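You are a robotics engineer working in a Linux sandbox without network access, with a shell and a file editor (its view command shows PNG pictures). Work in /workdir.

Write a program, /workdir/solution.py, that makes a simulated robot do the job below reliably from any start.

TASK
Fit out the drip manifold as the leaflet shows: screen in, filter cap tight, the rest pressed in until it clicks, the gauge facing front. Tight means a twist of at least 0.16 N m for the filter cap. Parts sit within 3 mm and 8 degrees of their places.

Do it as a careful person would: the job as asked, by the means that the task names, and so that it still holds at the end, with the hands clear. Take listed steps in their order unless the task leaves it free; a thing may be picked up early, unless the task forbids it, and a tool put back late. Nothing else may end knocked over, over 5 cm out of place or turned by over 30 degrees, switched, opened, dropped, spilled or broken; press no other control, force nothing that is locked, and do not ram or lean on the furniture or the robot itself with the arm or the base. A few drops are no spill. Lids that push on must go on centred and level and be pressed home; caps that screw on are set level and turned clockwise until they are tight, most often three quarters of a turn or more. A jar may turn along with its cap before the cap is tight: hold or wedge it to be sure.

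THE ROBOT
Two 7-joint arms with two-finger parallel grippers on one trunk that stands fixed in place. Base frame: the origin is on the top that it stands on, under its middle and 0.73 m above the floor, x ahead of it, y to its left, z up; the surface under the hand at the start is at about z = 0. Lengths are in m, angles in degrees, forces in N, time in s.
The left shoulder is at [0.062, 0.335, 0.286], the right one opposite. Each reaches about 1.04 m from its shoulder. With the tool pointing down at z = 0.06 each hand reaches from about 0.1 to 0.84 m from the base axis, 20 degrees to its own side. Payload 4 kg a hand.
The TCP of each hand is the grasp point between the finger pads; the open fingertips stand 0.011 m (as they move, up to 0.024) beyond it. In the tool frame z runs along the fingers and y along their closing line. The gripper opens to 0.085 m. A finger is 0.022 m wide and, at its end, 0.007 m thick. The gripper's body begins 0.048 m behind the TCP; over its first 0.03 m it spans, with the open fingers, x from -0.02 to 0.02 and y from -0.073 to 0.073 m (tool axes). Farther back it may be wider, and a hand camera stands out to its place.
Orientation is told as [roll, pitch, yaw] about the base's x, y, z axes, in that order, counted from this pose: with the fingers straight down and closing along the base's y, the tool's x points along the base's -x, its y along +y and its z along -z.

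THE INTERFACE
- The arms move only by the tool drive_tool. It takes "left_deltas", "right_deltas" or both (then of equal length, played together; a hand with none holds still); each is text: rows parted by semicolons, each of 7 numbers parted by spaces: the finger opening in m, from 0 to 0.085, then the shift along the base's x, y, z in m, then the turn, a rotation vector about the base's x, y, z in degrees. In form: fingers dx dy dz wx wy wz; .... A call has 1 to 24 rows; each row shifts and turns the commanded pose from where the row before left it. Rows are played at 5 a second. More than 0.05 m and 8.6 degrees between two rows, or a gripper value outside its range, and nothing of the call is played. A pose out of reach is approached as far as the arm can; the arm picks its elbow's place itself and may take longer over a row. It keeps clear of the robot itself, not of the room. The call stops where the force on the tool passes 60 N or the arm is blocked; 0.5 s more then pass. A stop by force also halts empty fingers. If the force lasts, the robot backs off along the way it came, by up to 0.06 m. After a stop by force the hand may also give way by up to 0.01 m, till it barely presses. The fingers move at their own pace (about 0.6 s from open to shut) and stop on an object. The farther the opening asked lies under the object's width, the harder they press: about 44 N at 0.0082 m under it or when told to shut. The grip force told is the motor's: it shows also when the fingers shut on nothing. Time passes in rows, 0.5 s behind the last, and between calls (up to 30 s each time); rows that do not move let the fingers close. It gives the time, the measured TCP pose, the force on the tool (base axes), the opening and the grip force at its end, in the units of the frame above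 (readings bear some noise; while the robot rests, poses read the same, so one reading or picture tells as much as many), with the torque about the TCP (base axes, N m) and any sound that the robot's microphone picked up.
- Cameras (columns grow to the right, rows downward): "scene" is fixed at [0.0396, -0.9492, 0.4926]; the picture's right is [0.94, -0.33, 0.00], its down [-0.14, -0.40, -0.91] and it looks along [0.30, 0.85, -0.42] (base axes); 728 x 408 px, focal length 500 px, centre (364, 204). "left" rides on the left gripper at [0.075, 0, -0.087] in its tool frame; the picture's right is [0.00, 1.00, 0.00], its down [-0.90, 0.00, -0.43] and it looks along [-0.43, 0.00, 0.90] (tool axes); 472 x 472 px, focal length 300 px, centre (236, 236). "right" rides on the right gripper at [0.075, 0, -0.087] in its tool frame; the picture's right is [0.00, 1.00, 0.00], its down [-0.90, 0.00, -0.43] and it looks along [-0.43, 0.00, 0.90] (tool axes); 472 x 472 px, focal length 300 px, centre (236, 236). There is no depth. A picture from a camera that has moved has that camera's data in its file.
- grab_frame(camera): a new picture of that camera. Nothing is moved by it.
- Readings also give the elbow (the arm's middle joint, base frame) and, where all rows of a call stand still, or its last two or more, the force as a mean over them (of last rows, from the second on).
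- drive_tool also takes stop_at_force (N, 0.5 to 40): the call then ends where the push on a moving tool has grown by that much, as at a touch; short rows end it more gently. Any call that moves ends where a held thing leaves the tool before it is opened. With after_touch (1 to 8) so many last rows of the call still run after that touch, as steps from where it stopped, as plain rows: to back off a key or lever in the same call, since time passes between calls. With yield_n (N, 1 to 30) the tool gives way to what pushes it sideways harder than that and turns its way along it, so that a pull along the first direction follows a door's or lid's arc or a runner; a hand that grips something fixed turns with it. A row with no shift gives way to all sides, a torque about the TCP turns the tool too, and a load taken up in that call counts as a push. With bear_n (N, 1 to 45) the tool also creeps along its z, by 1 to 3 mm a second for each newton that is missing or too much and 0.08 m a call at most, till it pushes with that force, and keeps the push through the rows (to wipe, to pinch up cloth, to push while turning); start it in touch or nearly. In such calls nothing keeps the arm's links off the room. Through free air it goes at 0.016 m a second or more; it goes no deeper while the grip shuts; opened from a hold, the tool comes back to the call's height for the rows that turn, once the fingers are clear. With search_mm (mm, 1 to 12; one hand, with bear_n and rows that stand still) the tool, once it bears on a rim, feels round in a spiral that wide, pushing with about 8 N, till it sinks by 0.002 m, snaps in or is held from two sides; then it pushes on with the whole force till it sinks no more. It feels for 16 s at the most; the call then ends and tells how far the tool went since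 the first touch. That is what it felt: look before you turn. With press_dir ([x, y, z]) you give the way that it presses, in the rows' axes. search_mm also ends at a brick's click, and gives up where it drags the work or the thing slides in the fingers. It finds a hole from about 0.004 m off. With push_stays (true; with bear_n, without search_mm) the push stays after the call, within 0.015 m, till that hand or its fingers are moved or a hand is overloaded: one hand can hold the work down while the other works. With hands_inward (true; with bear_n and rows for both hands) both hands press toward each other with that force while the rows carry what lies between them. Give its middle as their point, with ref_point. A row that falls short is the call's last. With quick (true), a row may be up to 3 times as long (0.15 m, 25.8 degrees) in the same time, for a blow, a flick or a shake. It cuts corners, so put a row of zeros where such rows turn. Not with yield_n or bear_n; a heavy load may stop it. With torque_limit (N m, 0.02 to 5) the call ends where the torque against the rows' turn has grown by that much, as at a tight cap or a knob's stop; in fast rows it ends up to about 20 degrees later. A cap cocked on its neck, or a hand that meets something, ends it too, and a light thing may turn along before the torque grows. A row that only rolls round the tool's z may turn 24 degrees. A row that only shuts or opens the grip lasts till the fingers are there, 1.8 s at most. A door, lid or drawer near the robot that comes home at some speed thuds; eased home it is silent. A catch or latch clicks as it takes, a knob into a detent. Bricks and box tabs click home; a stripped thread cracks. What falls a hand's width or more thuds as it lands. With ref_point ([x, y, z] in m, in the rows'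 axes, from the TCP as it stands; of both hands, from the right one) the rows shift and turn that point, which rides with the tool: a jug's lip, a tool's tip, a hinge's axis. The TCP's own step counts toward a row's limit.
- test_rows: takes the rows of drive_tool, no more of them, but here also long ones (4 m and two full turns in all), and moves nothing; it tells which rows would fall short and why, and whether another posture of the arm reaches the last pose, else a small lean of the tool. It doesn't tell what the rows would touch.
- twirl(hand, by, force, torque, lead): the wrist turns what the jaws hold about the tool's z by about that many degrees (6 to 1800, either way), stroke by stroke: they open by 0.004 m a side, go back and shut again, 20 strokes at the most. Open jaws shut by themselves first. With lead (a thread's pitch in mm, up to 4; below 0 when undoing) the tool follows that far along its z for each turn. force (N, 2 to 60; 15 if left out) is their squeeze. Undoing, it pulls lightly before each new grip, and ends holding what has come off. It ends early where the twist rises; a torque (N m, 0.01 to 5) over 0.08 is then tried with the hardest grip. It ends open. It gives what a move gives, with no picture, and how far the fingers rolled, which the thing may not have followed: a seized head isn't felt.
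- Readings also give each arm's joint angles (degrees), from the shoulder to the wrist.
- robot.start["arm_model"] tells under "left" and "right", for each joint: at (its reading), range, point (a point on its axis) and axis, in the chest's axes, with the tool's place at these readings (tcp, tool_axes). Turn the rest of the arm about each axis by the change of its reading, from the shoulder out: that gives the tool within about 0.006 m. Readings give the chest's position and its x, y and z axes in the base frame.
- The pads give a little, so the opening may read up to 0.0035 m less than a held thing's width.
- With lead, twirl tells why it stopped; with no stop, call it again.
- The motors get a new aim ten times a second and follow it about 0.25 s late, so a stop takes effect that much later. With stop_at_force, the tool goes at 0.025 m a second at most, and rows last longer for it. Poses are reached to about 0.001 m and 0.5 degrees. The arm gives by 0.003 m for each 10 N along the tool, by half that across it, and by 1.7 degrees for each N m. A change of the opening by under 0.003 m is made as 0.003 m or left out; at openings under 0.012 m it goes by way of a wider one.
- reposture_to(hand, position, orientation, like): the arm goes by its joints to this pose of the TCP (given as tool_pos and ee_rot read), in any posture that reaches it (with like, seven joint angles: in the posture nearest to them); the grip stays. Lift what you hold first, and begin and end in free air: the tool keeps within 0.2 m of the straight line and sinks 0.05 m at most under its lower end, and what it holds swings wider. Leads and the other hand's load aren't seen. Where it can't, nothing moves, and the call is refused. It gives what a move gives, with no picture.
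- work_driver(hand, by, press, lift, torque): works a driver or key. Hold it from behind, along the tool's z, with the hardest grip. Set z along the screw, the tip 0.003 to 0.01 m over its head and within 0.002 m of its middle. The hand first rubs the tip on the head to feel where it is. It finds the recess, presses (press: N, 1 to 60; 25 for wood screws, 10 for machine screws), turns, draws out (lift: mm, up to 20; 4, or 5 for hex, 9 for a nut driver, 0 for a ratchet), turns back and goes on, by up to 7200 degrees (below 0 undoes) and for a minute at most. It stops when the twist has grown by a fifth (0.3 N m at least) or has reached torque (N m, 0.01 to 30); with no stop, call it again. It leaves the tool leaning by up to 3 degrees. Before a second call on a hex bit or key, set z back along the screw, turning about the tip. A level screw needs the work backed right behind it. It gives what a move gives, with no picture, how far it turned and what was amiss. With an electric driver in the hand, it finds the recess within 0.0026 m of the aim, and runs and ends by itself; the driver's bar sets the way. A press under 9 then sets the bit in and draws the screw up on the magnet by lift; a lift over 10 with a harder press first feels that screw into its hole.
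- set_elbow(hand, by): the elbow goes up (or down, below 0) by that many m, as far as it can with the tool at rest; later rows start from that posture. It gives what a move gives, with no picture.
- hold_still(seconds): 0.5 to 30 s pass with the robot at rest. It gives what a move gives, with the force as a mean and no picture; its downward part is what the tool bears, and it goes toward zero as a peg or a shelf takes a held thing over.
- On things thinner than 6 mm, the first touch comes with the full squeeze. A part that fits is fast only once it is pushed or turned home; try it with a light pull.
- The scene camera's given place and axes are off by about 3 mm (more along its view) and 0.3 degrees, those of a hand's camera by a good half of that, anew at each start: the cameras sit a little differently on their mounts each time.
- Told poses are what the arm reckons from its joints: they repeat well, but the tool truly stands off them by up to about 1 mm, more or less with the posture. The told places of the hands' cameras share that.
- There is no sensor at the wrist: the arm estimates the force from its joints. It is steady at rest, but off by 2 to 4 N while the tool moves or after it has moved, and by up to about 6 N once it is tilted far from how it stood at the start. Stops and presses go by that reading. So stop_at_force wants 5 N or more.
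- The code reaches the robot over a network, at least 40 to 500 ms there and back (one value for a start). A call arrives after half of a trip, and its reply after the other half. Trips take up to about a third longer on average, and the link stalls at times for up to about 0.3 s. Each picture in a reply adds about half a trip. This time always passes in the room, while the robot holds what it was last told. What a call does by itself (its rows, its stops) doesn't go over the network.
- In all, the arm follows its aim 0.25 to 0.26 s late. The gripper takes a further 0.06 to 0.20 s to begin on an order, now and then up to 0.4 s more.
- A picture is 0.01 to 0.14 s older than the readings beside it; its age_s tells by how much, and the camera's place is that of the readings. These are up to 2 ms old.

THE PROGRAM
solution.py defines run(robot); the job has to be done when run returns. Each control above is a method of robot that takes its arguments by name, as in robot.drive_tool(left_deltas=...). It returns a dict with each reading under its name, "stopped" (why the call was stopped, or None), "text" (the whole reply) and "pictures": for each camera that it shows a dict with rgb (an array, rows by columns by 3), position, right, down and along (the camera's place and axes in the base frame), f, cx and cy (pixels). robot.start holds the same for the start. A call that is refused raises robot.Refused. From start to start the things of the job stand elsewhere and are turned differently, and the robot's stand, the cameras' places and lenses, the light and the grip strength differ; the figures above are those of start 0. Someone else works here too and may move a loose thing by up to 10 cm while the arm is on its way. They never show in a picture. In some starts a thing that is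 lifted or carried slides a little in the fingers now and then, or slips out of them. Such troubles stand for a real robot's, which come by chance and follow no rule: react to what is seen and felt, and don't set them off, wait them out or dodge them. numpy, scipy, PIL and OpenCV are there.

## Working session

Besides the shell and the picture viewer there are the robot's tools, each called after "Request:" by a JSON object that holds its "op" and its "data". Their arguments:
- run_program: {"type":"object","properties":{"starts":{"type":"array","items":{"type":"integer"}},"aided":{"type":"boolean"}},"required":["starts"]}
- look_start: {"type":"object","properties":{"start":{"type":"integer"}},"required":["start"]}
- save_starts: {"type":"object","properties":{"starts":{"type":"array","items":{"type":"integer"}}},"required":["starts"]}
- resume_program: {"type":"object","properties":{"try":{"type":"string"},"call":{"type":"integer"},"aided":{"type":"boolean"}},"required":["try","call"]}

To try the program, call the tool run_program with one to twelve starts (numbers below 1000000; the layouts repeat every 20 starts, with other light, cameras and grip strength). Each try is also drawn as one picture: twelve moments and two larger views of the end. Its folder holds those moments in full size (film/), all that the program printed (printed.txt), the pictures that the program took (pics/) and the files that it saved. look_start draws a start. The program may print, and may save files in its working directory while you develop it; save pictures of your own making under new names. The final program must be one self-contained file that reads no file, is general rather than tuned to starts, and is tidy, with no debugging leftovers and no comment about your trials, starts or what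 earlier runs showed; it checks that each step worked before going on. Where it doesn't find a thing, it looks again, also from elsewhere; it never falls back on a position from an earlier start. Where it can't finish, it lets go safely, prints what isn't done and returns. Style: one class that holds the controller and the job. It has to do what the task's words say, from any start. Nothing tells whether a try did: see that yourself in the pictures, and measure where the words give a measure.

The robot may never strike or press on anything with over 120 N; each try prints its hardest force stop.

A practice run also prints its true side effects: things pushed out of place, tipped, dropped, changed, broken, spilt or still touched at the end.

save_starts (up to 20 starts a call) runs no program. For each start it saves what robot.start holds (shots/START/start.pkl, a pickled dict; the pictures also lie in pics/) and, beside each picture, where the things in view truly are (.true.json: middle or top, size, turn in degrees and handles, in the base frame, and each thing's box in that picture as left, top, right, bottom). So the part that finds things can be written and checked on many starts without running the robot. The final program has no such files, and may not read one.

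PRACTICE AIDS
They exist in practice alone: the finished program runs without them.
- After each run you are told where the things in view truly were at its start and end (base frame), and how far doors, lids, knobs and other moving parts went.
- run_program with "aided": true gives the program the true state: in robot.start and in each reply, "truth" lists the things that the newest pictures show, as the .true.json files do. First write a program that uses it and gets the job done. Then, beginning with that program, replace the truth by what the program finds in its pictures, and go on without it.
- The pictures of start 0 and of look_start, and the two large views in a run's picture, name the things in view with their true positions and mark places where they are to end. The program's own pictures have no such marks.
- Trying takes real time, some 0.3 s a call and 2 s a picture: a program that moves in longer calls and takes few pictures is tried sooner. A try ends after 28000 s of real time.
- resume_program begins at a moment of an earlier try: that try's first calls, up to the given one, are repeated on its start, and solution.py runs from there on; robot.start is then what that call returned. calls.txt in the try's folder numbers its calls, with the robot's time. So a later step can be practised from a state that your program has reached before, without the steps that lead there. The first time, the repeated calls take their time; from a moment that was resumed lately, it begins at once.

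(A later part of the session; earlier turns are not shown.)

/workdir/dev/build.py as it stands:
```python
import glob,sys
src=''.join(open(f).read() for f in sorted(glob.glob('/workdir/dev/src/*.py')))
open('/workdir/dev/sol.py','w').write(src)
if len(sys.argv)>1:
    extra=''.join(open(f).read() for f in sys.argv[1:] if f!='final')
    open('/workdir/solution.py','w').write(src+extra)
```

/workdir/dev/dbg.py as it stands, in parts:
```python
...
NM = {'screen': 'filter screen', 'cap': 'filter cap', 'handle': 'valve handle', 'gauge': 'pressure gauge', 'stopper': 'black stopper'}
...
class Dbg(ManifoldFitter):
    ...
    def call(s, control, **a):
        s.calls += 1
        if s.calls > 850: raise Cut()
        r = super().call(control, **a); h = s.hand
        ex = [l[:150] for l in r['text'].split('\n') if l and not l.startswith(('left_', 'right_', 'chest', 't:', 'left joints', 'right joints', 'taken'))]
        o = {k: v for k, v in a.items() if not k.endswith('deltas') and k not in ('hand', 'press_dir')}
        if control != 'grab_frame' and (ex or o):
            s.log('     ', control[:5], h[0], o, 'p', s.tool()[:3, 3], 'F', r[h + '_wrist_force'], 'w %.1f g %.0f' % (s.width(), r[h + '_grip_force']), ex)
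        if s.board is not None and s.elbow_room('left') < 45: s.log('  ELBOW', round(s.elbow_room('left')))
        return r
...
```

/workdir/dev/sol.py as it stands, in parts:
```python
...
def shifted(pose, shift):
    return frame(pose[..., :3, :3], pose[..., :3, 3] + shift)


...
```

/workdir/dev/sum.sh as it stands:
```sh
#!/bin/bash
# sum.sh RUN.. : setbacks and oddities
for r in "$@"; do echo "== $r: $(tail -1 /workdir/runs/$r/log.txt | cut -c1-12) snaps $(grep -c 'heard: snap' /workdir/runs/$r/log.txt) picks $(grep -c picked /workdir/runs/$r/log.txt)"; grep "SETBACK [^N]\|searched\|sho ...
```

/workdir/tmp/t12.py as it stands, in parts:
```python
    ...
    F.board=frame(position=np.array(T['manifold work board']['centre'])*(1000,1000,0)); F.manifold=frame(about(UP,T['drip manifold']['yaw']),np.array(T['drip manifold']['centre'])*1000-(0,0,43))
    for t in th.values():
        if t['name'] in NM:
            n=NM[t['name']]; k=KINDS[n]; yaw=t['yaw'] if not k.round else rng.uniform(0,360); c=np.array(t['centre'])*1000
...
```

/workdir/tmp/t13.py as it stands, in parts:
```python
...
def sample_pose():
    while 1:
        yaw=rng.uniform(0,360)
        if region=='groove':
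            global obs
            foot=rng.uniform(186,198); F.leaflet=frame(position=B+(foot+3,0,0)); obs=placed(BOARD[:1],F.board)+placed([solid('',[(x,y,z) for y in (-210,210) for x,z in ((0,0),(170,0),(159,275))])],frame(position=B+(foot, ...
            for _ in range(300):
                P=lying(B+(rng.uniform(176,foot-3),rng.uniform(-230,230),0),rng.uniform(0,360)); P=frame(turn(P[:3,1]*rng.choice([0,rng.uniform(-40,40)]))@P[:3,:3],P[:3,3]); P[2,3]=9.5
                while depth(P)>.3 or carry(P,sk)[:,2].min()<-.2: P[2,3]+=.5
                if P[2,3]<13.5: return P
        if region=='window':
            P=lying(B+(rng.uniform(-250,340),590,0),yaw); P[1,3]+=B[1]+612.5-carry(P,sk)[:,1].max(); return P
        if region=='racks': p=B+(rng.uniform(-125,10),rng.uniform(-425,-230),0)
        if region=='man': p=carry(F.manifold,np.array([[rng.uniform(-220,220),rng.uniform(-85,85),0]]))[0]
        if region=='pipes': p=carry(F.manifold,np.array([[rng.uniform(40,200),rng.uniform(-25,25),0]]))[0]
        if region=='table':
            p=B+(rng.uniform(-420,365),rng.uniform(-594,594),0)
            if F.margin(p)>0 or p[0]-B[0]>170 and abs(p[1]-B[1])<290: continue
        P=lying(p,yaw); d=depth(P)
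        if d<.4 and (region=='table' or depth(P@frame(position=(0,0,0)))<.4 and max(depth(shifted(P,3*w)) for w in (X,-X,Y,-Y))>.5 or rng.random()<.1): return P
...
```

```bash
cd /workdir; sed -i 's/if s.calls > 850/if s.calls > 900/' dev/dbg.py; python3 dev/build.py; timeout 500 python3 - <<'E'
import re
s=open('/workdir/tmp/t12.py').read()
if 'F.leaflet' not in s:
    s=s.replace("    for t in th.values():\n        if t['name'] in NM:","    F.leaflet=shifted(F.board,(189,0,0))\n    for t in th.values():\n        if t['name'] in NM:")
    open('/workdir/tmp/t12.py','w').write(s)
E
(python3 tmp/t12.py 1 0 1 3 5 7 10 12 13 14 15 > tmp/o1.txt & python3 tmp/t12.py 1 2 4 6 8 9 11 16 17 18 19 > tmp/o2.txt; wait); cat tmp/o1.txt tmp/o2.txt | sed -E 's/ (gau|blu|gre|yel|sto|scr):[lr]w[0-9]+,[0-9]+>[0-9]+\([0-3]\.[0-9]\) +( |$)/\2/g' | sed -E 's/ (gau|blu|gre|yel|sto|scr):([lr]w[0-9]+s?,[0-9]+>[0-9]+\([0-5]\.[0-9]\) ){1,2}( |$)/ \3/g'| sed -E 's/ (gau|blu|gre|yel|sto|scr):([lr]w[0-9]+s?,[0-9]+>[0-9]+\([0-5]\.[0-9]\) ){1,2}( |$)/ \3/g' | cut -c1-330
```

```text
0 29s scr:lw30,0>0(-0.0)  cap:lw52,15>15(1.6) lw52,0>0(-0.0)  han:lw20,32>32(6.2) lw52,45>45(3.4) lw15,0>0(0.0)      gre:lw31s,25>25(6.2) lw19,45>45(2.0)   
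1 21s scr:lw30,0>0(-0.0)  cap:lw52,25>25(1.7) lw52,0>0(-0.0)  han:lw20,25>25(5.3) lw52,45>45(3.6) lw15,0>0(0.0)       
3 24s scr:lw30,0>0(-0.0)  cap:lw52,15>15(1.5) lw52,0>0(-0.0)  han:lw20,38>38(5.8) lw52,45>45(3.5) lw15,0>0(0.0)        yel:rw27s,13>15(6.5) rw19,45>45(1.3) 
5 25s scr:lw30,0>0(-0.0)  cap:lw52,25>25(1.5) lw52,0>0(-0.0)  han:lw20,38>38(5.6) lw52,45>45(3.1) lw15,0>0(0.0)      blu:rw27s,46>45(8.1) lw19,52>38(2.3)    
7 21s scr:lw30,0>0(-0.0)  cap:lw52,15>15(1.5) lw52,0>0(-0.0)  han:lw20,32>32(5.8) lw52,38>52(3.6) lw15,0>0(-0.0)  gau:lw18,0>0(-0.0)      
10 23s cap:lw52,15>15(2.7) rw52,0>0(0.7)  han:lw20,32>32(8.1) lw52,45>45(5.4) rw15,15>15(0.9)        
12 21s scr:lw30,0>0(-0.0)  han:rw52,15>15(5.5) rw52,45>45(2.5) rw15,0>0(0.0)        
13 18s cap:lw52,15>15(1.4) lw52,0>0(0.0)     sto:lw16,0>0(-0.0)     
14 19s han:lw20,32>32(7.6) lw52,38>52(4.6) lw15,15>15(0.3)       
15 16s cap:lw52,25>25(2.2) lw52,0>0(0.6)  han:rw52,45>45(4.8) rw15,0>0(0.0)       
2 25s scr:lw30,0>0(-0.0)  cap:lw52,25>25(1.7) lw52,0>0(-0.0)        
4 25s cap:lw52,25>25(1.6) lw52,0>0(0.1)  han:rw52,32>32(5.9) rw52,45>45(2.8) rw15,0>0(0.0)        
6 20s cap:lw52,0>0(1.0)  han:lw52,25>25(6.2) rw52,45>45(3.8) rw15,25>25(1.1)        
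8 21s scr:lw30,0>0(-0.0)  cap:lw52,15>15(1.3) lw52,0>0(-0.0)  han:rw20,15>15(5.9) lw52,45>45(3.6) lw15,0>0(0.0)       
9 17s scr:lw30,0>0(-0.0)  cap:lw52,15>15(1.4) lw52,0>0(-0.0)  han:lw52,38>52(4.4) lw15,0>0(-0.0)  gau:lw18,0>0(-0.0)      
11 14s cap:lw52,25>25(2.2) lw52,0>0(0.6)      
16 23s cap:lw52,15>15(1.4) lw52,0>0(0.0)  han:lw20,32>32(6.5) lw52,38>52(4.6) lw15,15>15(0.3)       
17 11s     sto:lw20s,7>15(6.9) lw16,45>45(1.2)  
18 21s scr:lw30,0>0(-0.0)  cap:lw52,15>15(1.5) lw52,0>0(-0.0)  han:rw52,32>32(6.0) rw52,45>45(2.6) rw15,0>0(0.0)       
    left 432 39 32 [(22, 52, [-9.399999618530273, 8.899999618530273, 18.799999237060547]), (19, 52, [-13.300000190734863, 7.900000095367432, 2.799999952316284]), (19, 45, [-14.100000381469727, 11.0, 16.299999237060547]), (19, 38, [-14.5, 7.400000095367432, -4.599999904632568])]
    right 432 62 60 [(27, 25, [-9.399999618530273, -8.600000381469727, -3.700000047683716]), (19, 45, [-15.0, 11.0, -14.899999618530273]), (31, 25, [-15.199999809265137, -8.800000190734863, -4.099999904632568]), (27, 32, [-10.100000381469727, -19.700000762939453, -19.5])]
19 21s scr:lw30,0>0(-0.0)  cap:lw52,15>15(1.5) lw52,0>0(-0.0)  han:rw20,15>15(5.9) rw52,45>45(2.9) rw15,0>0(0.0)    blu:NONE[ 194. -404.   10.][0.48 0.88 0.  ] gre:rw31s,15>15(6.8) lw19,52>38(1.9)   
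```

```bash
cd /workdir; python3 dev/build.py dev/dbg.py
```

```text
(no output)
```

Request:
{"op": "run_program", "data": {"starts": [14,15,36,17,18,19,32,10,13,4,1,8], "aided": true}}

```text
start 14: the program ran to its end; ended at 1265 s after 632 calls; force stops 0; side effects: none; picture: runs/024_start14/film.png
truly, at the start (base frame, m): drip manifold middle [0.325, 0.08, 0.043], turned -90.0 degrees; filter screen middle [0.378, 0.433, 0.04], turned -110.0 degrees; valve handle middle [0.192, 0.455, 0.009], turned 174.0 degrees; pressure gauge middle [0.395, 0.34, 0.045], turned -90.0 degrees; blue dripper middle [0.447, -0.276, 0.018], turned 84.0 degrees; green dripper middle [0.305, -0.166, 0.018], turned -26.0 degrees; black stopper middle [0.456, -0.128, 0.017], turned 43.0 degrees; yellow dripper middle [0.311, -0.292, 0.018], turned 1.0 degrees; yellow dripper middle [0.455, -0.234, 0.018], turned 15.0 degrees; blue dripper middle [0.226, -0.069, 0.018], turned 43.0 degrees; green dripper middle [0.403, -0.209, 0.018], turned -10.0 degrees; black stopper middle [0.312, -0.218, 0.017], turned 90.0 degrees; manifold leaflet middle [0.66, 0.095, 0.138], turned -90.0 degrees; manifold work board middle [0.375, 0.08, 0.012], turned -90.0 degrees; blue cloth middle [0.289, -0.439, 0.017], its own corners [[0.275, -0.434, 0.001], [0.342, -0.455, 0.001], [0.406, -0.406, 0.001], [0.214, -0.384, 0.001]], 28% lying open
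truly, at the end (base frame, m): drip manifold middle [0.326, 0.08, 0.043], turned -90.0 degrees; filter cap middle [0.326, 0.158, 0.083], turned 168.0 degrees; pressure gauge middle [0.326, 0.092, 0.088], turned -90.0 degrees; blue dripper middle [0.36, -0.02, 0.074], turned -133.0 degrees; green dripper middle [0.29, -0.02, 0.074], turned -45.0 degrees; black stopper middle [0.36, -0.096, 0.07], turned -60.0 degrees; yellow dripper middle [0.29, -0.096, 0.074], turned -30.0 degrees; yellow dripper middle [0.361, 0.018, 0.074], turned -75.0 degrees; blue dripper middle [0.291, 0.018, 0.074], turned -44.0 degrees; green dripper middle [0.36, -0.058, 0.074], turned 28.0 degrees; black stopper middle [0.29, -0.058, 0.07], turned -17.0 degrees; manifold work board middle [0.375, 0.08, 0.012], turned -90.0 degrees; blue cloth middle [0.289, -0.439, 0.017], its own corners [[0.275, -0.434, 0.001], [0.342, -0.455, 0.001], [0.406, -0.406, 0.001], [0.214, -0.384, 0.001]], 28% lying open; manifold leaflet middle [0.66, 0.095, 0.138], turned -90.0 degrees
ve: there is no clear way.
While searching: the left hand did not arrive: there is no clear way.
While searching: the left hand did not arrive: there is no clear way.
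While searching: the left hand did not arrive: there is no clear way.
While searching: the left hand did not arrive: there is no clear way.
While searching: the left hand did not arrive: there is no clear way.
While searching: the left hand did not arrive: there is no clear way.
While searching: the left hand did not arrive: there is no clear way.
While searching: the left hand did not arrive: there is no clear way.
While searching: the left hand did not arrive: there is no clear way.
While searching: the left hand did not arrive: there is no clear way.
While searching: the left hand did not arrive: there is no clear way.
While searching: the left hand did not arrive: there is no clear way.
While searching: the left hand did not arrive: there is no clear way.
While searching: the left hand did not arrive: there is no clear way.
While searching: the left hand did not arrive: there is no clear way.
While searching: the left hand did not arrive: there is no clear way.
While searching: the left hand did not arrive: there is no clear way.
While searching: the left hand did not arrive: there is no clear way.
While searching: the left hand did not arrive: there is no clear way.
While searching: the left hand did not arrive: there is no clear way.
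While searching: the left hand did not arrive: there is no clear way.
While searching: the left hand did not arrive: there is no clear way.
While searching: the left hand did not arrive: there is no clear way.
While searching: the left hand did not arrive: there is no clear way.
While searching: the left hand did not arrive: there is no clear way.
While searching: the left hand did not arrive: there is no clear way.
While searching: the left hand did not arrive: there is no clear way.
While searching: the left hand did not arrive: there is no clear way.
While searching: the left hand did not arrive: there is no clear way.
While searching: the left hand did not arrive: there is no clear way.
While searching: the left hand did not arrive: there is no clear way.
While searching: the left hand did not arrive: there is no clear way.
Setback: the green was no longer where it had been seen.
Setback: the manifold is not where it was.
Setback: the blue slipped out of the fingers.
Setback: the stopper was no longer where it had been seen.
The manifold is fitted out.

start 15: the program ran to its end; ended at 954 s after 446 calls; force stops 0; side effects: none; picture: runs/024_start15/film.png
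truly, at the start (base frame, m): drip manifold middle [0.275, 0.08, 0.043], turned -90.0 degrees; filter screen middle [0.345, 0.43, 0.04], turned -90.0 degrees; filter cap middle [0.235, 0.43, 0.025], turned -90.0 degrees; valve handle middle [0.162, 0.316, 0.017], turned 38.0 degrees; pressure gauge middle [0.345, 0.34, 0.045], turned -90.0 degrees; blue dripper middle [0.338, -0.296, 0.018], turned 115.0 degrees; green dripper middle [0.162, -0.072, 0.018], turned 39.0 degrees; black stopper middle [0.39, -0.139, 0.017], turned 85.0 degrees; yellow dripper middle [0.225, -0.269, 0.03], turned -90.0 degrees; yellow dripper middle [0.341, -0.195, 0.018], turned 11.0 degrees; blue dripper middle [0.228, -0.143, 0.018], turned 144.0 degrees; green dripper middle [0.414, -0.176, 0.018], turned 49.0 degrees; black stopper middle [0.258, -0.196, 0.017], turned -32.0 degrees; manifold leaflet middle [0.602, 0.043, 0.138], turned -90.0 degrees; manifold work board middle [0.325, 0.08, 0.012], turned -90.0 degrees; blue cloth middle [0.239, -0.439, 0.017], its own corners [[0.225, -0.434, 0.001], [0.292, -0.455, 0.001], [0.356, -0.406, 0.001], [0.164, -0.384, 0.001]], 28% lying open
truly, at the end (base frame, m): drip manifold middle [0.275, 0.08, 0.043], turned -90.0 degrees; filter cap middle [0.275, 0.158, 0.083], turned 65.0 degrees; valve handle middle [0.276, 0.22, 0.073], turned -90.0 degrees; pressure gauge middle [0.275, 0.092, 0.088], turned -90.0 degrees; blue dripper middle [0.31, -0.02, 0.074], turned -15.0 degrees; green dripper middle [0.31, -0.058, 0.074], turned -44.0 degrees; black stopper middle [0.31, -0.096, 0.07], turned -16.0 degrees; yellow dripper middle [0.31, 0.018, 0.074], turned -135.0 degrees; yellow dripper middle [0.24, -0.096, 0.074], turned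 -29.0 degrees; blue dripper middle [0.24, 0.018, 0.074], turned -15.0 degrees; green dripper middle [0.24, -0.02, 0.074], turned -31.0 degrees; black stopper middle [0.24, -0.058, 0.07], turned -31.0 degrees; manifold work board middle [0.325, 0.08, 0.012], turned -90.0 degrees; blue cloth middle [0.239, -0.439, 0.017], its own corners [[0.225, -0.434, 0.001], [0.292, -0.455, 0.001], [0.356, -0.406, 0.001], [0.164, -0.384, 0.001]], 28% lying open; manifold leaflet middle [0.602, 0.043, 0.138], turned -90.0 degrees
Setback: the blue was no longer where it had been seen.
The manifold is fitted out.

start 36: the program ran to its end; ended at 1022 s after 475 calls; force stops 0; side effects: none; picture: runs/024_start36/film.png
truly, at the start (base frame, m): drip manifold middle [0.325, 0.08, 0.043], turned -90.0 degrees; filter screen middle [0.395, 0.43, 0.04], turned -90.0 degrees; filter cap middle [0.285, 0.43, 0.025], turned -90.0 degrees; valve handle middle [0.215, 0.36, 0.017], turned -156.0 degrees; pressure gauge middle [0.395, 0.34, 0.045], turned -90.0 degrees; blue dripper middle [0.445, -0.232, 0.019], turned 56.0 degrees; green dripper middle [0.231, 0.01, 0.019], turned -11.0 degrees; black stopper middle [0.382, -0.329, 0.017], turned -15.0 degrees; yellow dripper middle [0.308, -0.257, 0.019], turned -20.0 degrees; yellow dripper middle [0.327, -0.312, 0.019], turned -26.0 degrees; blue dripper middle [0.275, -0.316, 0.03], turned -90.0 degrees; green dripper middle [0.479, -0.164, 0.019], turned 175.0 degrees; black stopper middle [0.24, -0.329, 0.017], turned -51.0 degrees; manifold work board middle [0.375, 0.08, 0.012], turned -90.0 degrees; blue cloth middle [0.289, -0.439, 0.017], its own corners [[0.275, -0.434, 0.001], [0.342, -0.455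, 0.001], [0.406, -0.406, 0.001], [0.214, -0.384, 0.001]], 28% lying open; manifold leaflet middle [0.648, 0.08, 0.138], turned -90.0 degrees
truly, at the end (base frame, m): drip manifold middle [0.325, 0.079, 0.043], turned -90.0 degrees; filter cap middle [0.325, 0.157, 0.083], turned 107.0 degrees; valve handle middle [0.325, 0.219, 0.073], turned -90.0 degrees; pressure gauge middle [0.325, 0.091, 0.088], turned -90.0 degrees; blue dripper middle [0.29, 0.017, 0.074], turned 150.0 degrees; green dripper middle [0.36, -0.059, 0.074], turned -150.0 degrees; black stopper middle [0.36, -0.097, 0.07], turned -1.0 degrees; yellow dripper middle [0.29, -0.097, 0.074], turned 0.0 degrees; green dripper middle [0.29, -0.021, 0.074], turned -120.0 degrees; black stopper middle [0.29, -0.059, 0.07], turned -1.0 degrees; manifold work board middle [0.375, 0.08, 0.012], turned -90.0 degrees; blue cloth middle [0.289, -0.439, 0.017], its own corners [[0.275, -0.434, 0.001], [0.342, -0.455, 0.001], [0.406, -0.406, 0.001], [0.214, -0.384, 0.001]], 28% lying open; manifold leaflet middle [0.648, 0.08, 0.138], turned -90.0 degrees
Setback: the green slipped out of the fingers.
Setback: the gauge did not go in.
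The manifold is fitted out.

start 17: the program ran to its end; ended at 994 s after 431 calls; force stops 0; side effects: none; picture: runs/024_start17/film.png
truly, at the start (base frame, m): drip manifold middle [0.325, 0.13, 0.043], turned -90.0 degrees; filter screen middle [0.395, 0.48, 0.04], turned -90.0 degrees; pressure gauge middle [0.395, 0.39, 0.045], turned -90.0 degrees; blue dripper middle [0.317, -0.247, 0.019], turned 173.0 degrees; green dripper middle [0.275, -0.125, 0.03], turned -90.0 degrees; black stopper middle [0.404, -0.178, 0.017], turned 20.0 degrees; yellow dripper middle [0.209, 0.026, 0.018], turned -9.0 degrees; yellow dripper middle [0.317, -0.157, 0.018], turned -23.0 degrees; blue dripper middle [0.275, -0.266, 0.03], turned -90.0 degrees; green dripper middle [0.452, -0.162, 0.019], turned -59.0 degrees; black stopper middle [0.197, -0.062, 0.01], turned 169.0 degrees; manifold leaflet middle [0.654, 0.11, 0.138], turned -89.0 degrees; manifold work board middle [0.375, 0.13, 0.012], turned -90.0 degrees; blue cloth middle [0.289, -0.389, 0.017], its own corners [[0.275, -0.384, 0.001], [0.342, -0.405, 0.001], [0.406, -0.356, 0.001], [0.214, -0.334, 0.001]], 28% lying open
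truly, at the end (base frame, m): drip manifold middle [0.323, 0.132, 0.043], turned -89.0 degrees; filter cap middle [0.322, 0.21, 0.083], turned -88.0 degrees; blue dripper middle [0.289, 0.069, 0.074], turned -16.0 degrees; black stopper middle [0.36, -0.044, 0.07], turned -74.0 degrees; yellow dripper middle [0.29, -0.045, 0.074], turned -1.0 degrees; blue dripper middle [0.359, 0.032, 0.074], turned -168.0 degrees; green dripper middle [0.289, 0.031, 0.074], turned 15.0 degrees; black stopper middle [0.29, -0.007, 0.07], turned -63.0 degrees; manifold work board middle [0.375, 0.13, 0.012], turned -90.0 degrees; manifold leaflet middle [0.654, 0.11, 0.138], turned -89.0 degrees; blue cloth middle [0.289, -0.389, 0.017], its own corners [[0.275, -0.384, 0.001], [0.342, -0.405, 0.001], [0.406, -0.356, 0.001], [0.214, -0.334, 0.001]], 28% lying open
Setback: the cap has shifted in the fingers.
Setback: the yellow slipped out of the fingers.
Setback: the yellow slipped out of the fingers.
The manifold is fitted out.

start 18: the program ran to its end; ended at 1923 s after 900 calls; force stops 0; side effects: none; picture: runs/024_start18/film.png
truly, at the start (base frame, m): drip manifold middle [0.325, 0.03, 0.043], turned -90.0 degrees; filter screen middle [0.407, 0.395, 0.04], turned 118.0 degrees; filter cap middle [0.285, 0.38, 0.025], turned -90.0 degrees; valve handle middle [0.191, 0.261, 0.008], turned -101.0 degrees; pressure gauge middle [0.395, 0.29, 0.045], turned -90.0 degrees; blue dripper middle [0.459, -0.346, 0.018], turned 80.0 degrees; green dripper middle [0.294, -0.195, 0.018], turned 72.0 degrees; black stopper middle [0.391, -0.195, 0.017], turned 36.0 degrees; yellow dripper middle [0.189, -0.141, 0.009], turned -114.0 degrees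; yellow dripper middle [0.428, -0.277, 0.018], turned 11.0 degrees; blue dripper middle [0.275, -0.366, 0.03], turned -90.0 degrees; green dripper middle [0.481, -0.206, 0.018], turned 134.0 degrees; black stopper middle [0.315, -0.343, 0.017], turned 46.0 degrees; manifold leaflet middle [0.658, 0.043, 0.138], turned -90.0 degrees; blue cloth middle [0.289, -0.489, 0.017], its own corners [[0.275, -0.484, 0.001], [0.342, -0.505, 0.001], [0.406, -0.456, 0.001], [0.214, -0.434, 0.001]], 28% lying open; manifold work board middle [0.375, 0.03, 0.012], turned -90.0 degrees
truly, at the end (base frame, m): drip manifold middle [0.325, 0.03, 0.043], turned -90.0 degrees; filter screen middle [0.325, 0.108, 0.06], turned 60.0 degrees; filter cap middle [0.285, 0.38, 0.025], turned -90.0 degrees; valve handle middle [0.191, 0.261, 0.008], turned -101.0 degrees; pressure gauge middle [0.395, 0.29, 0.045], turned -90.0 degrees; blue dripper middle [0.29, -0.032, 0.074], turned 29.0 degrees; green dripper middle [0.29, -0.07, 0.074], turned -45.0 degrees; black stopper middle [0.451, 0.074, 0.022], turned -76.0 degrees; yellow dripper middle [0.189, -0.141, 0.009], turned -114.0 degrees; yellow dripper middle [0.36, -0.032, 0.074], turned -45.0 degrees; blue cloth middle [0.289, -0.489, 0.017], its own corners [[0.275, -0.484, 0.001], [0.342, -0.505, 0.001], [0.406, -0.456, 0.001], [0.214, -0.434, 0.001]], 28% lying open; manifold work board middle [0.375, 0.03, 0.012], turned -90.0 degrees
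While searching: the right hand did not arrive: there is no clear way.
Setback: no loose cap is seen.
Setback: the stopper slipped out of the fingers.
Setback: the stopper cannot be grasped where it is.
Setback: the stopper cannot be grasped where it is.
Setback: the stopper cannot be grasped where it is.
Setback: no loose yellow is seen.
Setback: no loose stopper is seen.
Setback: no loose yellow is seen.
CUT

start 19: the program ran to its end; ended at 1818 s after 900 calls; force stops 0; side effects: none; picture: runs/024_start19/film.png
truly, at the start (base frame, m): drip manifold middle [0.325, 0.03, 0.043], turned -90.0 degrees; filter screen middle [0.409, 0.396, 0.04], turned 1.0 degrees; filter cap middle [0.285, 0.38, 0.025], turned -90.0 degrees; valve handle middle [0.211, 0.279, 0.017], turned -27.0 degrees; pressure gauge middle [0.395, 0.29, 0.045], turned -90.0 degrees; blue dripper middle [0.451, -0.295, 0.018], turned 118.0 degrees; green dripper middle [0.225, -0.09, 0.018], turned 105.0 degrees; black stopper middle [0.426, -0.221, 0.017], turned 57.0 degrees; yellow dripper middle [0.274, -0.271, 0.03], turned 75.0 degrees; yellow dripper middle [0.399, -0.353, 0.018], turned 2.0 degrees; blue dripper middle [0.194, -0.404, 0.01], turned -126.0 degrees; green dripper middle [0.329, -0.294, 0.019], turned -25.0 degrees; black stopper middle [0.299, -0.206, 0.017], turned -117.0 degrees; manifold leaflet middle [0.657, 0.098, 0.138], turned -90.0 degrees; manifold work board middle [0.375, 0.03, 0.012], turned -90.0 degrees; blue cloth middle [0.289, -0.489, 0.017], its own corners [[0.275, -0.484, 0.001], [0.342, -0.505, 0.001], [0.406, -0.456, 0.001], [0.214, -0.434, 0.001]], 28% lying open
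truly, at the end (base frame, m): blue dripper middle [0.219, -0.469, 0.01], turned 65.0 degrees; blue cloth middle [0.289, -0.489, 0.017], its own corners [[0.275, -0.484, 0.001], [0.342, -0.505, 0.001], [0.406, -0.456, 0.001], [0.214, -0.435, 0.001]], 28% lying open
Setback: the blue cannot be grasped where it is.
CUT

start 32: the program ran to its end; ended at 962 s after 482 calls; force stops 0; side effects: none; picture: runs/024_start32/film.png
truly, at the start (base frame, m): drip manifold middle [0.326, 0.047, 0.041], turned -15.0 degrees; filter screen middle [0.405, 0.412, 0.04], turned 76.0 degrees; filter cap middle [0.285, 0.43, 0.025], turned -90.0 degrees; valve handle middle [0.21, 0.288, 0.017], turned -88.0 degrees; pressure gauge middle [0.449, 0.287, 0.018], turned 163.0 degrees; blue dripper middle [0.431, -0.21, 0.018], turned 178.0 degrees; green dripper middle [0.299, -0.148, 0.018], turned -102.0 degrees; black stopper middle [0.465, -0.269, 0.017], turned -90.0 degrees; yellow dripper middle [0.308, -0.242, 0.018], turned 130.0 degrees; yellow dripper middle [0.313, -0.304, 0.018], turned 144.0 degrees; blue dripper middle [0.178, -0.329, 0.01], turned 162.0 degrees; green dripper middle [0.386, -0.239, 0.018], turned 139.0 degrees; black stopper middle [0.308, -0.187, 0.017], turned 129.0 degrees; manifold work board middle [0.375, 0.08, 0.012], turned -90.0 degrees; blue cloth middle [0.289, -0.439, 0.017], its own corners [[0.275, -0.434, 0.001], [0.342, -0.455, 0.001], [0.406, -0.406, 0.001], [0.214, -0.384, 0.001]], 28% lying open; manifold leaflet middle [0.655, 0.061, 0.138], turned -89.0 degrees
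truly, at the end (base frame, m): drip manifold middle [0.326, 0.047, 0.041], turned -15.0 degrees; filter cap middle [0.25, 0.067, 0.081], turned -26.0 degrees; valve handle middle [0.19, 0.082, 0.07], turned 165.0 degrees; pressure gauge middle [0.314, 0.05, 0.086], turned -14.0 degrees; blue dripper middle [0.377, -0.003, 0.073], turned -165.0 degrees; green dripper middle [0.413, -0.012, 0.074], turned -60.0 degrees; black stopper middle [0.505, 0.036, 0.07], turned -89.0 degrees; yellow dripper middle [0.487, -0.031, 0.074], turned -76.0 degrees; yellow dripper middle [0.394, 0.065, 0.073], turned 0.0 degrees; blue dripper middle [0.431, 0.056, 0.074], turned 15.0 degrees; green dripper middle [0.468, 0.046, 0.074], turned 76.0 degrees; black stopper middle [0.45, -0.022, 0.069], turned -29.0 degrees; manifold leaflet middle [0.655, 0.061, 0.138], turned -89.0 degrees; manifold work board middle [0.375, 0.08, 0.012], turned -90.0 degrees
The manifold is fitted out.

start 10: the program ran to its end; ended at 1172 s after 507 calls; force stops 0; side effects: none; picture: runs/024_start10/film.png
truly, at the start (base frame, m): drip manifold middle [0.275, 0.13, 0.043], turned -90.0 degrees; filter screen middle [0.363, 0.503, 0.04], turned -163.0 degrees; filter cap middle [0.225, 0.485, 0.025], turned -157.0 degrees; valve handle middle [0.178, 0.366, 0.017], turned -134.0 degrees; pressure gauge middle [0.345, 0.39, 0.045], turned -90.0 degrees; blue dripper middle [0.269, -0.204, 0.018], turned -40.0 degrees; green dripper middle [0.157, -0.06, 0.018], turned 128.0 degrees; black stopper middle [0.396, -0.095, 0.017], turned 108.0 degrees; yellow dripper middle [0.225, -0.219, 0.03], turned -90.0 degrees; yellow dripper middle [0.392, -0.165, 0.018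], turned 86.0 degrees; blue dripper middle [0.261, -0.122, 0.018], turned -9.0 degrees; green dripper middle [0.41, -0.239, 0.018], turned 110.0 degrees; black stopper middle [0.167, 0.085, 0.017], turned -56.0 degrees; manifold leaflet middle [0.598, 0.13, 0.138], turned -90.0 degrees; manifold work board middle [0.325, 0.13, 0.012], turned -90.0 degrees
truly, at the end (base frame, m): drip manifold middle [0.273, 0.13, 0.043], turned -90.0 degrees; filter cap middle [0.273, 0.208, 0.083], turned -149.0 degrees; pressure gauge middle [0.273, 0.142, 0.088], turned -89.0 degrees; blue dripper middle [0.309, 0.03, 0.074], turned -91.0 degrees; green dripper middle [0.239, 0.03, 0.074], turned 119.0 degrees; black stopper middle [0.239, -0.008, 0.07], turned -30.0 degrees; yellow dripper middle [0.308, 0.068, 0.074], turned -20.0 degrees; yellow dripper middle [0.239, -0.046, 0.074], turned 30.0 degrees; blue dripper middle [0.238, 0.068, 0.074], turned -120.0 degrees; green dripper middle [0.309, -0.008, 0.074], turned -120.0 degrees; black stopper middle [0.309, -0.046, 0.07], turned -109.0 degrees; manifold work board middle [0.323, 0.131, 0.012], turned -90.0 degrees; blue cloth middle [0.239, -0.389, 0.017], its own corners [[0.225, -0.384, 0.001], [0.292, -0.405, 0.001], [0.356, -0.356, 0.001], [0.164, -0.334, 0.001]], 28% lying open; manifold leaflet middle [0.591, 0.232, 0.138], turned -89.0 degrees
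Setback: the handle slipped out of the fingers.
Setback: the green was no longer where it had been seen.
Setback: the right hand did not arrive: stopped in row 8 (right hand): the arm was blocked (hand on something outside); the commanded pose is now the measured one.
The manifold is fitted out.

start 13: the program ran to its end; ended at 1014 s after 461 calls; force stops 0; side effects: none; picture: runs/024_start13/film.png
truly, at the start (base frame, m): drip manifold middle [0.325, 0.08, 0.043], turned -90.0 degrees; filter screen middle [0.395, 0.43, 0.04], turned -90.0 degrees; filter cap middle [0.285, 0.43, 0.025], turned -90.0 degrees; pressure gauge middle [0.373, 0.383, 0.018], turned 151.0 degrees; blue dripper middle [0.321, -0.253, 0.018], turned -19.0 degrees; green dripper middle [0.177, -0.111, 0.01], turned 162.0 degrees; black stopper middle [0.402, -0.174, 0.017], turned -79.0 degrees; yellow dripper middle [0.275, -0.269, 0.03], turned -90.0 degrees; yellow dripper middle [0.3, -0.199, 0.018], turned -20.0 degrees; blue dripper middle [0.317, -0.315, 0.018], turned -43.0 degrees; green dripper middle [0.431, -0.125, 0.018], turned 33.0 degrees; black stopper middle [0.275, -0.222, 0.026], turned -90.0 degrees; manifold leaflet middle [0.652, 0.064, 0.138], turned -89.0 degrees; manifold work board middle [0.375, 0.08, 0.012], turned -90.0 degrees; blue cloth middle [0.289, -0.439, 0.017], its own corners [[0.275, -0.434, 0.001], [0.342, -0.455, 0.001], [0.406, -0.406, 0.001], [0.214, -0.384, 0.001]], 28% lying open
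truly, at the end (base frame, m): drip manifold middle [0.325, 0.079, 0.043], turned -90.0 degrees; filter cap middle [0.325, 0.157, 0.083], turned -85.0 degrees; pressure gauge middle [0.325, 0.091, 0.088], turned -90.0 degrees; blue dripper middle [0.29, 0.017, 0.074], turned 0.0 degrees; green dripper middle [0.36, -0.059, 0.074], turned -88.0 degrees; black stopper middle [0.29, -0.059, 0.07], turned -30.0 degrees; yellow dripper middle [0.36, 0.017, 0.074], turned 150.0 degrees; yellow dripper middle [0.29, -0.097, 0.074], turned -180.0 degrees; blue dripper middle [0.36, -0.021, 0.074], turned -164.0 degrees; green dripper middle [0.29, -0.021, 0.074], turned -1.0 degrees; black stopper middle [0.36, -0.097, 0.07], turned 47.0 degrees; manifold work board middle [0.375, 0.08, 0.012], turned -90.0 degrees; blue cloth middle [0.289, -0.439, 0.017], its own corners [[0.275, -0.434, 0.001], [0.342, -0.455, 0.001], [0.406, -0.406, 0.001], [0.214, -0.384, 0.001]], 28% lying open; manifold leaflet middle [0.652, 0.064, 0.138], turned -89.0 degrees
Setback: the gauge has shifted in the fingers.
The manifold is fitted out.

start 4: the program ran to its end; ended at 3260 s after 900 calls; force stops 0; side effects: none; picture: runs/024_start4/film.png
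truly, at the start (base frame, m): drip manifold middle [0.275, 0.03, 0.043], turned -90.0 degrees; filter screen middle [0.354, 0.36, 0.04], turned -100.0 degrees; filter cap middle [0.245, 0.363, 0.025], turned -114.0 degrees; valve handle middle [0.169, 0.254, 0.017], turned -143.0 degrees; pressure gauge middle [0.345, 0.29, 0.045], turned -90.0 degrees; blue dripper middle [0.407, -0.253, 0.019], turned 55.0 degrees; green dripper middle [0.129, -0.144, 0.01], turned -164.0 degrees; black stopper middle [0.374, -0.298, 0.017], turned 0.0 degrees; yellow dripper middle [0.254, -0.315, 0.019], turned 54.0 degrees; yellow dripper middle [0.383, -0.193, 0.019], turned 30.0 degrees; blue dripper middle [0.126, -0.091, 0.01], turned -28.0 degrees; green dripper middle [0.364, -0.363, 0.019], turned 19.0 degrees; black stopper middle [0.166, -0.003, 0.017], turned 57.0 degrees; manifold leaflet middle [0.608, 0.031, 0.138], turned -90.0 degrees; manifold work board middle [0.325, 0.03, 0.012], turned -90.0 degrees
truly, at the end (base frame, m): drip manifold middle [0.275, 0.029, 0.043], turned -90.0 degrees; filter cap middle [0.272, 0.107, 0.107], turned -171.0 degrees; valve handle middle [0.169, 0.253, 0.017], turned -143.0 degrees; pressure gauge middle [0.345, 0.289, 0.045], turned -90.0 degrees; blue dripper middle [0.24, -0.033, 0.074], turned -120.0 degrees; green dripper middle [0.31, -0.109, 0.074], turned -150.0 degrees; black stopper middle [0.31, -0.147, 0.07], turned 30.0 degrees; yellow dripper middle [0.24, -0.147, 0.074], turned -121.0 degrees; yellow dripper middle [0.31, -0.033, 0.074], turned 120.0 degrees; blue dripper middle [0.31, -0.071, 0.074], turned -150.0 degrees; green dripper middle [0.24, -0.071, 0.074], turned -75.0 degrees; black stopper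 middle [0.24, -0.109, 0.07], turned -1.0 degrees; manifold work board middle [0.325, 0.029, 0.012], turned -90.0 degrees; blue cloth middle [0.239, -0.489, 0.017], its own corners [[0.225, -0.484, 0.001], [0.292, -0.505, 0.001], [0.356, -0.456, 0.001], [0.164, -0.434, 0.001]], 28% lying open; manifold leaflet middle [0.608, 0.031, 0.138], turned -90.0 degrees
Setback: the cap was no longer where it had been seen.
Setback: the cap slipped out of the fingers.
Setback: the left hand did not arrive: it fell short.
Setback: the cap has shifted in the fingers.
Setback: the cap has shifted in the fingers.
Setback: the cap did not come tight at its seat.
Setback: the left hand did not arrive: it fell short.
Setback: the cap did not settle on its neck.
Setback: the cap did not settle on its neck.
Setback: the left hand did not arrive: it fell short.
Setback: the cap did not settle on its neck.
Setback: the cap has shifted in the fingers.
Setback: the cap did not settle on its neck.
Setback: the yellow slipped out of the fingers.
Setback: the cap has shifted in the fingers.
Setback: the cap has shifted in the fingers.
Setback: the left hand did not arrive: it fell short.
Setback: the cap did not come tight at its seat.
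Setback: the cap did not come tight at its seat.
Setback: the cap did not settle on its neck.
Setback: the cap did not come tight at its seat.
Setback: the cap did not settle on its neck.
Setback: the cap did not come tight at its seat.
Setback: the left hand did not arrive: it fell short.
Setback: the cap did not settle on its neck.
Setback: the cap did not come tight at its seat.
CUT

start 1: the program ran to its end; ended at 857 s after 420 calls; force stops 0; side effects: none; picture: runs/024_start1/film.png
truly, at the start (base frame, m): drip manifold middle [0.325, -0.07, 0.043], turned -90.0 degrees; filter screen middle [0.408, 0.296, 0.04], turned 149.0 degrees; filter cap middle [0.271, 0.296, 0.025], turned 96.0 degrees; valve handle middle [0.214, 0.191, 0.017], turned -77.0 degrees; pressure gauge middle [0.395, 0.19, 0.045], turned -90.0 degrees; blue dripper middle [0.319, -0.365, 0.019], turned -65.0 degrees; green dripper middle [0.219, -0.142, 0.018], turned 103.0 degrees; black stopper middle [0.485, -0.352, 0.017], turned -29.0 degrees; yellow dripper middle [0.275, -0.419, 0.03], turned -90.0 degrees; yellow dripper middle [0.398, -0.431, 0.018], turned -15.0 degrees; blue dripper middle [0.195, -0.463, 0.01], turned 94.0 degrees; green dripper middle [0.431, -0.274, 0.018], turned 41.0 degrees; black stopper middle [0.275, -0.372, 0.026], turned -90.0 degrees; manifold leaflet middle [0.648, -0.07, 0.138], turned -90.0 degrees; blue cloth middle [0.289, -0.589, 0.017], its own corners [[0.275, -0.584, 0.001], [0.342, -0.605, 0.001], [0.406, -0.556, 0.001], [0.214, -0.534, 0.001]], 28% lying open; manifold work board middle [0.375, -0.07, 0.012], turned -90.0 degrees
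truly, at the end (base frame, m): drip manifold middle [0.325, -0.07, 0.043], turned -90.0 degrees; filter cap middle [0.325, 0.008, 0.083], turned 150.0 degrees; pressure gauge middle [0.325, -0.058, 0.088], turned -89.0 degrees; blue dripper middle [0.29, -0.132, 0.074], turned -89.0 degrees; green dripper middle [0.36, -0.208, 0.074], turned -46.0 degrees; black stopper middle [0.29, -0.208, 0.07], turned 149.0 degrees; yellow dripper middle [0.36, -0.132, 0.074], turned -19.0 degrees; yellow dripper middle [0.29, -0.246, 0.074], turned -75.0 degrees; blue dripper middle [0.36, -0.17, 0.074], turned 44.0 degrees; green dripper middle [0.29, -0.17, 0.074], turned -30.0 degrees; black stopper middle [0.36, -0.246, 0.07], turned -52.0 degrees; manifold work board middle [0.375, -0.07, 0.012], turned -90.0 degrees; blue cloth middle [0.289, -0.589, 0.017], its own corners [[0.275, -0.584, 0.001], [0.342, -0.605, 0.001], [0.406, -0.556, 0.001], [0.214, -0.534, 0.001]], 28% lying open; manifold leaflet middle [0.648, -0.07, 0.138], turned -90.0 degrees
The manifold is fitted out.

start 8: the program ran to its end; ended at 1107 s after 509 calls; force stops 0; side effects: none; picture: runs/024_start8/film.png
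truly, at the start (base frame, m): drip manifold middle [0.325, -0.02, 0.043], turned -90.0 degrees; filter screen middle [0.395, 0.33, 0.04], turned -90.0 degrees; filter cap middle [0.297, 0.341, 0.025], turned -2.0 degrees; valve handle middle [0.214, 0.287, 0.017], turned -53.0 degrees; pressure gauge middle [0.395, 0.24, 0.045], turned -90.0 degrees; blue dripper middle [0.32, -0.381, 0.019], turned -43.0 degrees; green dripper middle [0.178, -0.167, 0.01], turned 41.0 degrees; black stopper middle [0.457, -0.241, 0.017], turned 77.0 degrees; yellow dripper middle [0.275, -0.369, 0.03], turned -90.0 degrees; yellow dripper middle [0.419, -0.229, 0.019], turned -16.0 degrees; blue dripper middle [0.275, -0.416, 0.03], turned -90.0 degrees; green dripper middle [0.414, -0.361, 0.019], turned 47.0 degrees; black stopper middle [0.231, -0.118, 0.017], turned -60.0 degrees; manifold leaflet middle [0.648, -0.02, 0.138], turned -90.0 degrees; manifold work board middle [0.375, -0.02, 0.012], turned -90.0 degrees; blue cloth middle [0.289, -0.539, 0.017], its own corners [[0.275, -0.534, 0.001], [0.342, -0.555, 0.001], [0.406, -0.506, 0.001], [0.214, -0.484, 0.001]], 28% lying open
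truly, at the end (base frame, m): drip manifold middle [0.325, -0.02, 0.043], turned -90.0 degrees; filter cap middle [0.326, 0.058, 0.083], turned -14.0 degrees; valve handle middle [0.326, 0.12, 0.073], turned -90.0 degrees; pressure gauge middle [0.325, -0.008, 0.088], turned -90.0 degrees; blue dripper middle [0.29, -0.082, 0.074], turned 60.0 degrees; green dripper middle [0.36, -0.158, 0.074], turned 15.0 degrees; black stopper middle [0.29, -0.158, 0.07], turned 0.0 degrees; yellow dripper middle [0.36, -0.082, 0.074], turned -26.0 degrees; yellow dripper middle [0.29, -0.196, 0.074], turned 29.0 degrees; blue dripper middle [0.36, -0.12, 0.074], turned -33.0 degrees; green dripper middle [0.29, -0.12, 0.074], turned 90.0 degrees; black stopper middle [0.36, -0.196, 0.07], turned -15.0 degrees; manifold work board middle [0.375, -0.02, 0.012], turned -90.0 degrees; blue cloth middle [0.289, -0.539, 0.017], its own corners [[0.275, -0.534, 0.001], [0.342, -0.555, 0.001], [0.406, -0.506, 0.001], [0.214, -0.484, 0.001]], 28% lying open; manifold leaflet middle [0.648, -0.02, 0.138], turned -90.0 degrees
Setback: the green slipped out of the fingers.
Setback: the stopper slipped out of the fingers.
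The manifold is fitted out.
```

```bash
cd /workdir; N=9 dev/sum.sh 024_start14 024_start10 024_start18 024_start19 024_start36 024_start17 | grep -v search_mm
```

```text
== 024_start14:  632  1265 E snaps 10 picks 23
 132 246 searched ['yellow'] 0
 279 612 searched ['yellow'] 0
 298 646 searched [] 1065
 363 762 SETBACK the green was no longer where it had been seen
 396 825 SETBACK the manifold is not where it was
 439 905 searched [] 753
 486 989 drive r {} p [511.4 118.6 119.1] F [0.2, -1.0, -0.4] w 26.9 g 0 ['heard: thud', 'stopped in row 10 (right hand): the held
 486 989 SETBACK the blue slipped out of the fingers
 489 992 searched [] 1179
== 024_start10:  507  1172 E snaps 10 picks 25
 3 4 repos l 
 40 80 searched [] 597
 170 454 SETBACK the handle slipped out of the fingers
 173 458 searched [] 1142
 299 738 SETBACK the green was no longer where it had been seen
 313 770 drive r {} p [634.4 -15.2 292.6] F [0.3, -4.9, 2.2] w 18.9 g 46 ['stops so far: 1', 'stopped in row 8 (right hand): the a
 313 770 travel failed the right hand did not arrive: stopped in row 8 (right hand): the arm was blocked (hand on something outsid
 313 770 SETBACK the right hand did not arrive: stopped in row 8 (right hand): the arm was blocked (hand on something outside); th
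== 024_start18:  901  1923 E snaps 5 picks 9
 179 365 searched ['cap', 'gauge'] 0
 201 405 searched ['cap'] 0
 355 728 searched ['cap'] 0
 355 728 SETBACK LookupError: no loose cap is seen
 366 754 searched [] 1179
 376 783 searched [] 1171
 447 934 SETBACK the stopper slipped out of the fingers
 452 940 searched [] 1166
 458 951 SETBACK LookupError: the stopper cannot be grasped where it is
== 024_start19:  901  1818 E snaps 9 picks 21
 30 63 searched [] 621
 110 314 shove handle [209.8 281.5 13.2] ('left', array([-24.7, -24.7, 0. ]), array([238.6, 310.4, 36.3])) 3.2s
 265 624 searched [] 826
 347 778 shove blue [ 192.9 -403.7 9.5] ('right', array([-20., 0., 0.]), array([ 242.6, -391.7, 37.4])) 2.2s
 355 796 shove blue [ 190.8 -404.4 9.5] ('right', array([-20., 0., 0.]), array([ 231.3, -392.4, 37.4])) 2.0s
 363 812 shove blue [ 188.3 -405.2 9.5] ('left', array([-20., 0., 0.]), array([ 229. , -388.1, 35.6])) 2.2s
 377 854 shove blue [ 177.7 -407.9 9.5] ('left', array([-42.4, -42.4, 0. ]), array([ 202.6, -371.7, 35.6])) 2.6s
 392 890 shove blue [ 181.9 -450. 9.5] None 3.0s
== 024_start36:  475  1022 E snaps 10 picks 24
 31 57 searched [] 724
 42 85 SETBACK the green slipped out of the fingers
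 167 422 SETBACK the gauge did not go in
 250 585 searched [] 1028
== 024_start17:  431   994 E snaps 10 picks 22
 77 171 SETBACK the cap has shifted in the fingers
 180 478 searched [] 1006
 191 505 drive l {} p [ 453.6 -109.9 91.4] F [0.7, 0.6, -1.0] w 28.1 g 0 ['heard: thud', 'stopped in row 19 (left hand): the held 
 191 505 SETBACK the yellow slipped out of the fingers
 194 509 searched [] 1141
 220 564 SETBACK the yellow slipped out of the fingers
 224 571 searched [] 1120
```

```bash
cd /workdir; for d in runs/024_*; do echo $d $(stat -c '%y' $d/log.txt | cut -c12-19) $(stat -c '%y' $d/v001.png | cut -c12-19) $(stat -c '%y' $d/film.png | cut -c12-19); done; L(){ awk -v a=$2 -v b=$3 '$1>=a && $1<=b' runs/$1/log.txt | sed -E 's/ +/ /g; s/\[ /[/g' | grep -v "set_e\|note$" | cut -c1-${4:-170}; }; L 024_start18 0 60; echo ...; L 024_start18 179 215
```

```text
runs/024_start1 08:17:21 07:47:16 00:00:00
runs/024_start10 08:30:31 07:47:42 00:00:00
runs/024_start13 08:23:40 07:47:00 00:00:00
runs/024_start14 08:32:03 07:47:40 00:00:00
runs/024_start15 08:21:37 07:47:02 00:00:00
runs/024_start17 08:25:09 07:47:41 00:00:00
runs/024_start18 08:41:23 07:47:19 00:00:00
runs/024_start19 08:47:02 07:46:58 00:00:00
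runs/024_start32 08:21:44 07:47:37 00:00:00
runs/024_start36 08:24:19 07:47:03 00:00:00
runs/024_start4 09:58:34 07:47:18 00:00:00
runs/024_start8 08:25:38 07:47:18 00:00:00
 13 23 v5 note han[189 262 8] sto[391 -195 17] blu[274 -366 32] sto[314 -343 17] yel[187 -141 10] gre[481 -206 19] gre[293 -195 19]
 25 50 v9 note han[191 262 8]
 25 50 SEARCH ['screen', 'cap', 'gauge', 'blue', 'yellow'] 671
 31 64 v11 note blu[460 -346 19] gre[481 -206 18] yel[428 -276 18] blu[275 -366 32] sto[314 -344 17] sto[391 -195 17] gre[292 -194 19]
 40 85 v13 note yel[427 -276 19] gre[480 -206 18]
 43 90 v14 note gre[294 -195 18] blu[276 -367 32] yel[187 -140 10] sto[315 -344 17]
 46 94 v15 note yel[188 -140 10] blu[276 -367 32]
 50 102 v16 note scr[406 395 40]
 54 110 v17 note blu[458 -346 19] gre[480 -205 18] yel[427 -276 18] sto[389 -194 17]
 58 120 v18 note han[190 260 8]
...
 179 365 searched ['cap', 'gauge'] 0
 179 365 board [374.4 30.4] man [324.8 30.8 -0. ] [-0.1 0.1 -89.9] {'left': array([-0.8, -0.2, -1.4, -0. , 0. , -0.1]), 'right': array([0.7, -0.4, 1.3, -0. , -0.1, 0. ])}
 179 365 STEP screen (-78, 0)
 183 371 v52 note scr[407 395 40]
 183 371 plan screen [406.5 395.3 40. ] axis [0. 0. 10.] t0.72 e0.88 TRUE-est [0.5 -0.3 -0. ] tilt 0 | left cost 0.0 w 30 lean 0 0 seats 0.4s
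 188 382 drive l {'stop_at_force': 9} p [406.7 395.9 83.4] F [-1.7, -0.8, 0.6] w 42.8 g 0 []
 190 384 v53 picked w 29.2 g 22 q [8. 24. 25. 121. -16. 39. 15.]
 193 389 v54 line fit [-0.2 0.4 0.3] 0deg s0.90 TRUE-est [-0.4 -0.7 -0.5] tilt 0 corr [0.1 -0.2 -0.3] z 102.7 q [44. 17. 6. 117. -2. 46. 8.]
 195 394 drive l {'stop_at_force': 6} p [325.1 106.8 143.4] F [0.8, 1.0, 0.6] w 29.2 g 23 []
 196 398 drive l {'stop_at_force': 7} p [325.1 108.6 107.8] F [0.9, 1.6, 0.8] w 29.2 g 23 ["stopped in row 17 (left hand): the force on the tool changed by as much as was
 197 399 drive l {'stop_at_force': 7} p [325.2 108.5 107.8] F [0.8, 1.5, 0.7] w 29.2 g 23 ["stopped in row 3 (left hand): the force on the tool changed by as much as was 
 199 402 see_home screen
 201 405 v55 stands True TRUE-est [0.1 -0.6 -0.2] tilt 0
 201 405 STEP cap (-78, 0)
 201 405 SEARCH ['cap'] 0
 201 405 searched ['cap'] 0
 201 405 SEARCH ['cap'] 1286
 205 410 v57 note han[192 263 8]
 211 422 v59 note gre[293 -195 19] sto[392 -195 17] yel[187 -141 10]
 214 429 v60 note gre[481 -206 18] blu[459 -346 19] yel[428 -277 18] sto[391 -195 17] gre[292 -195 18]
```

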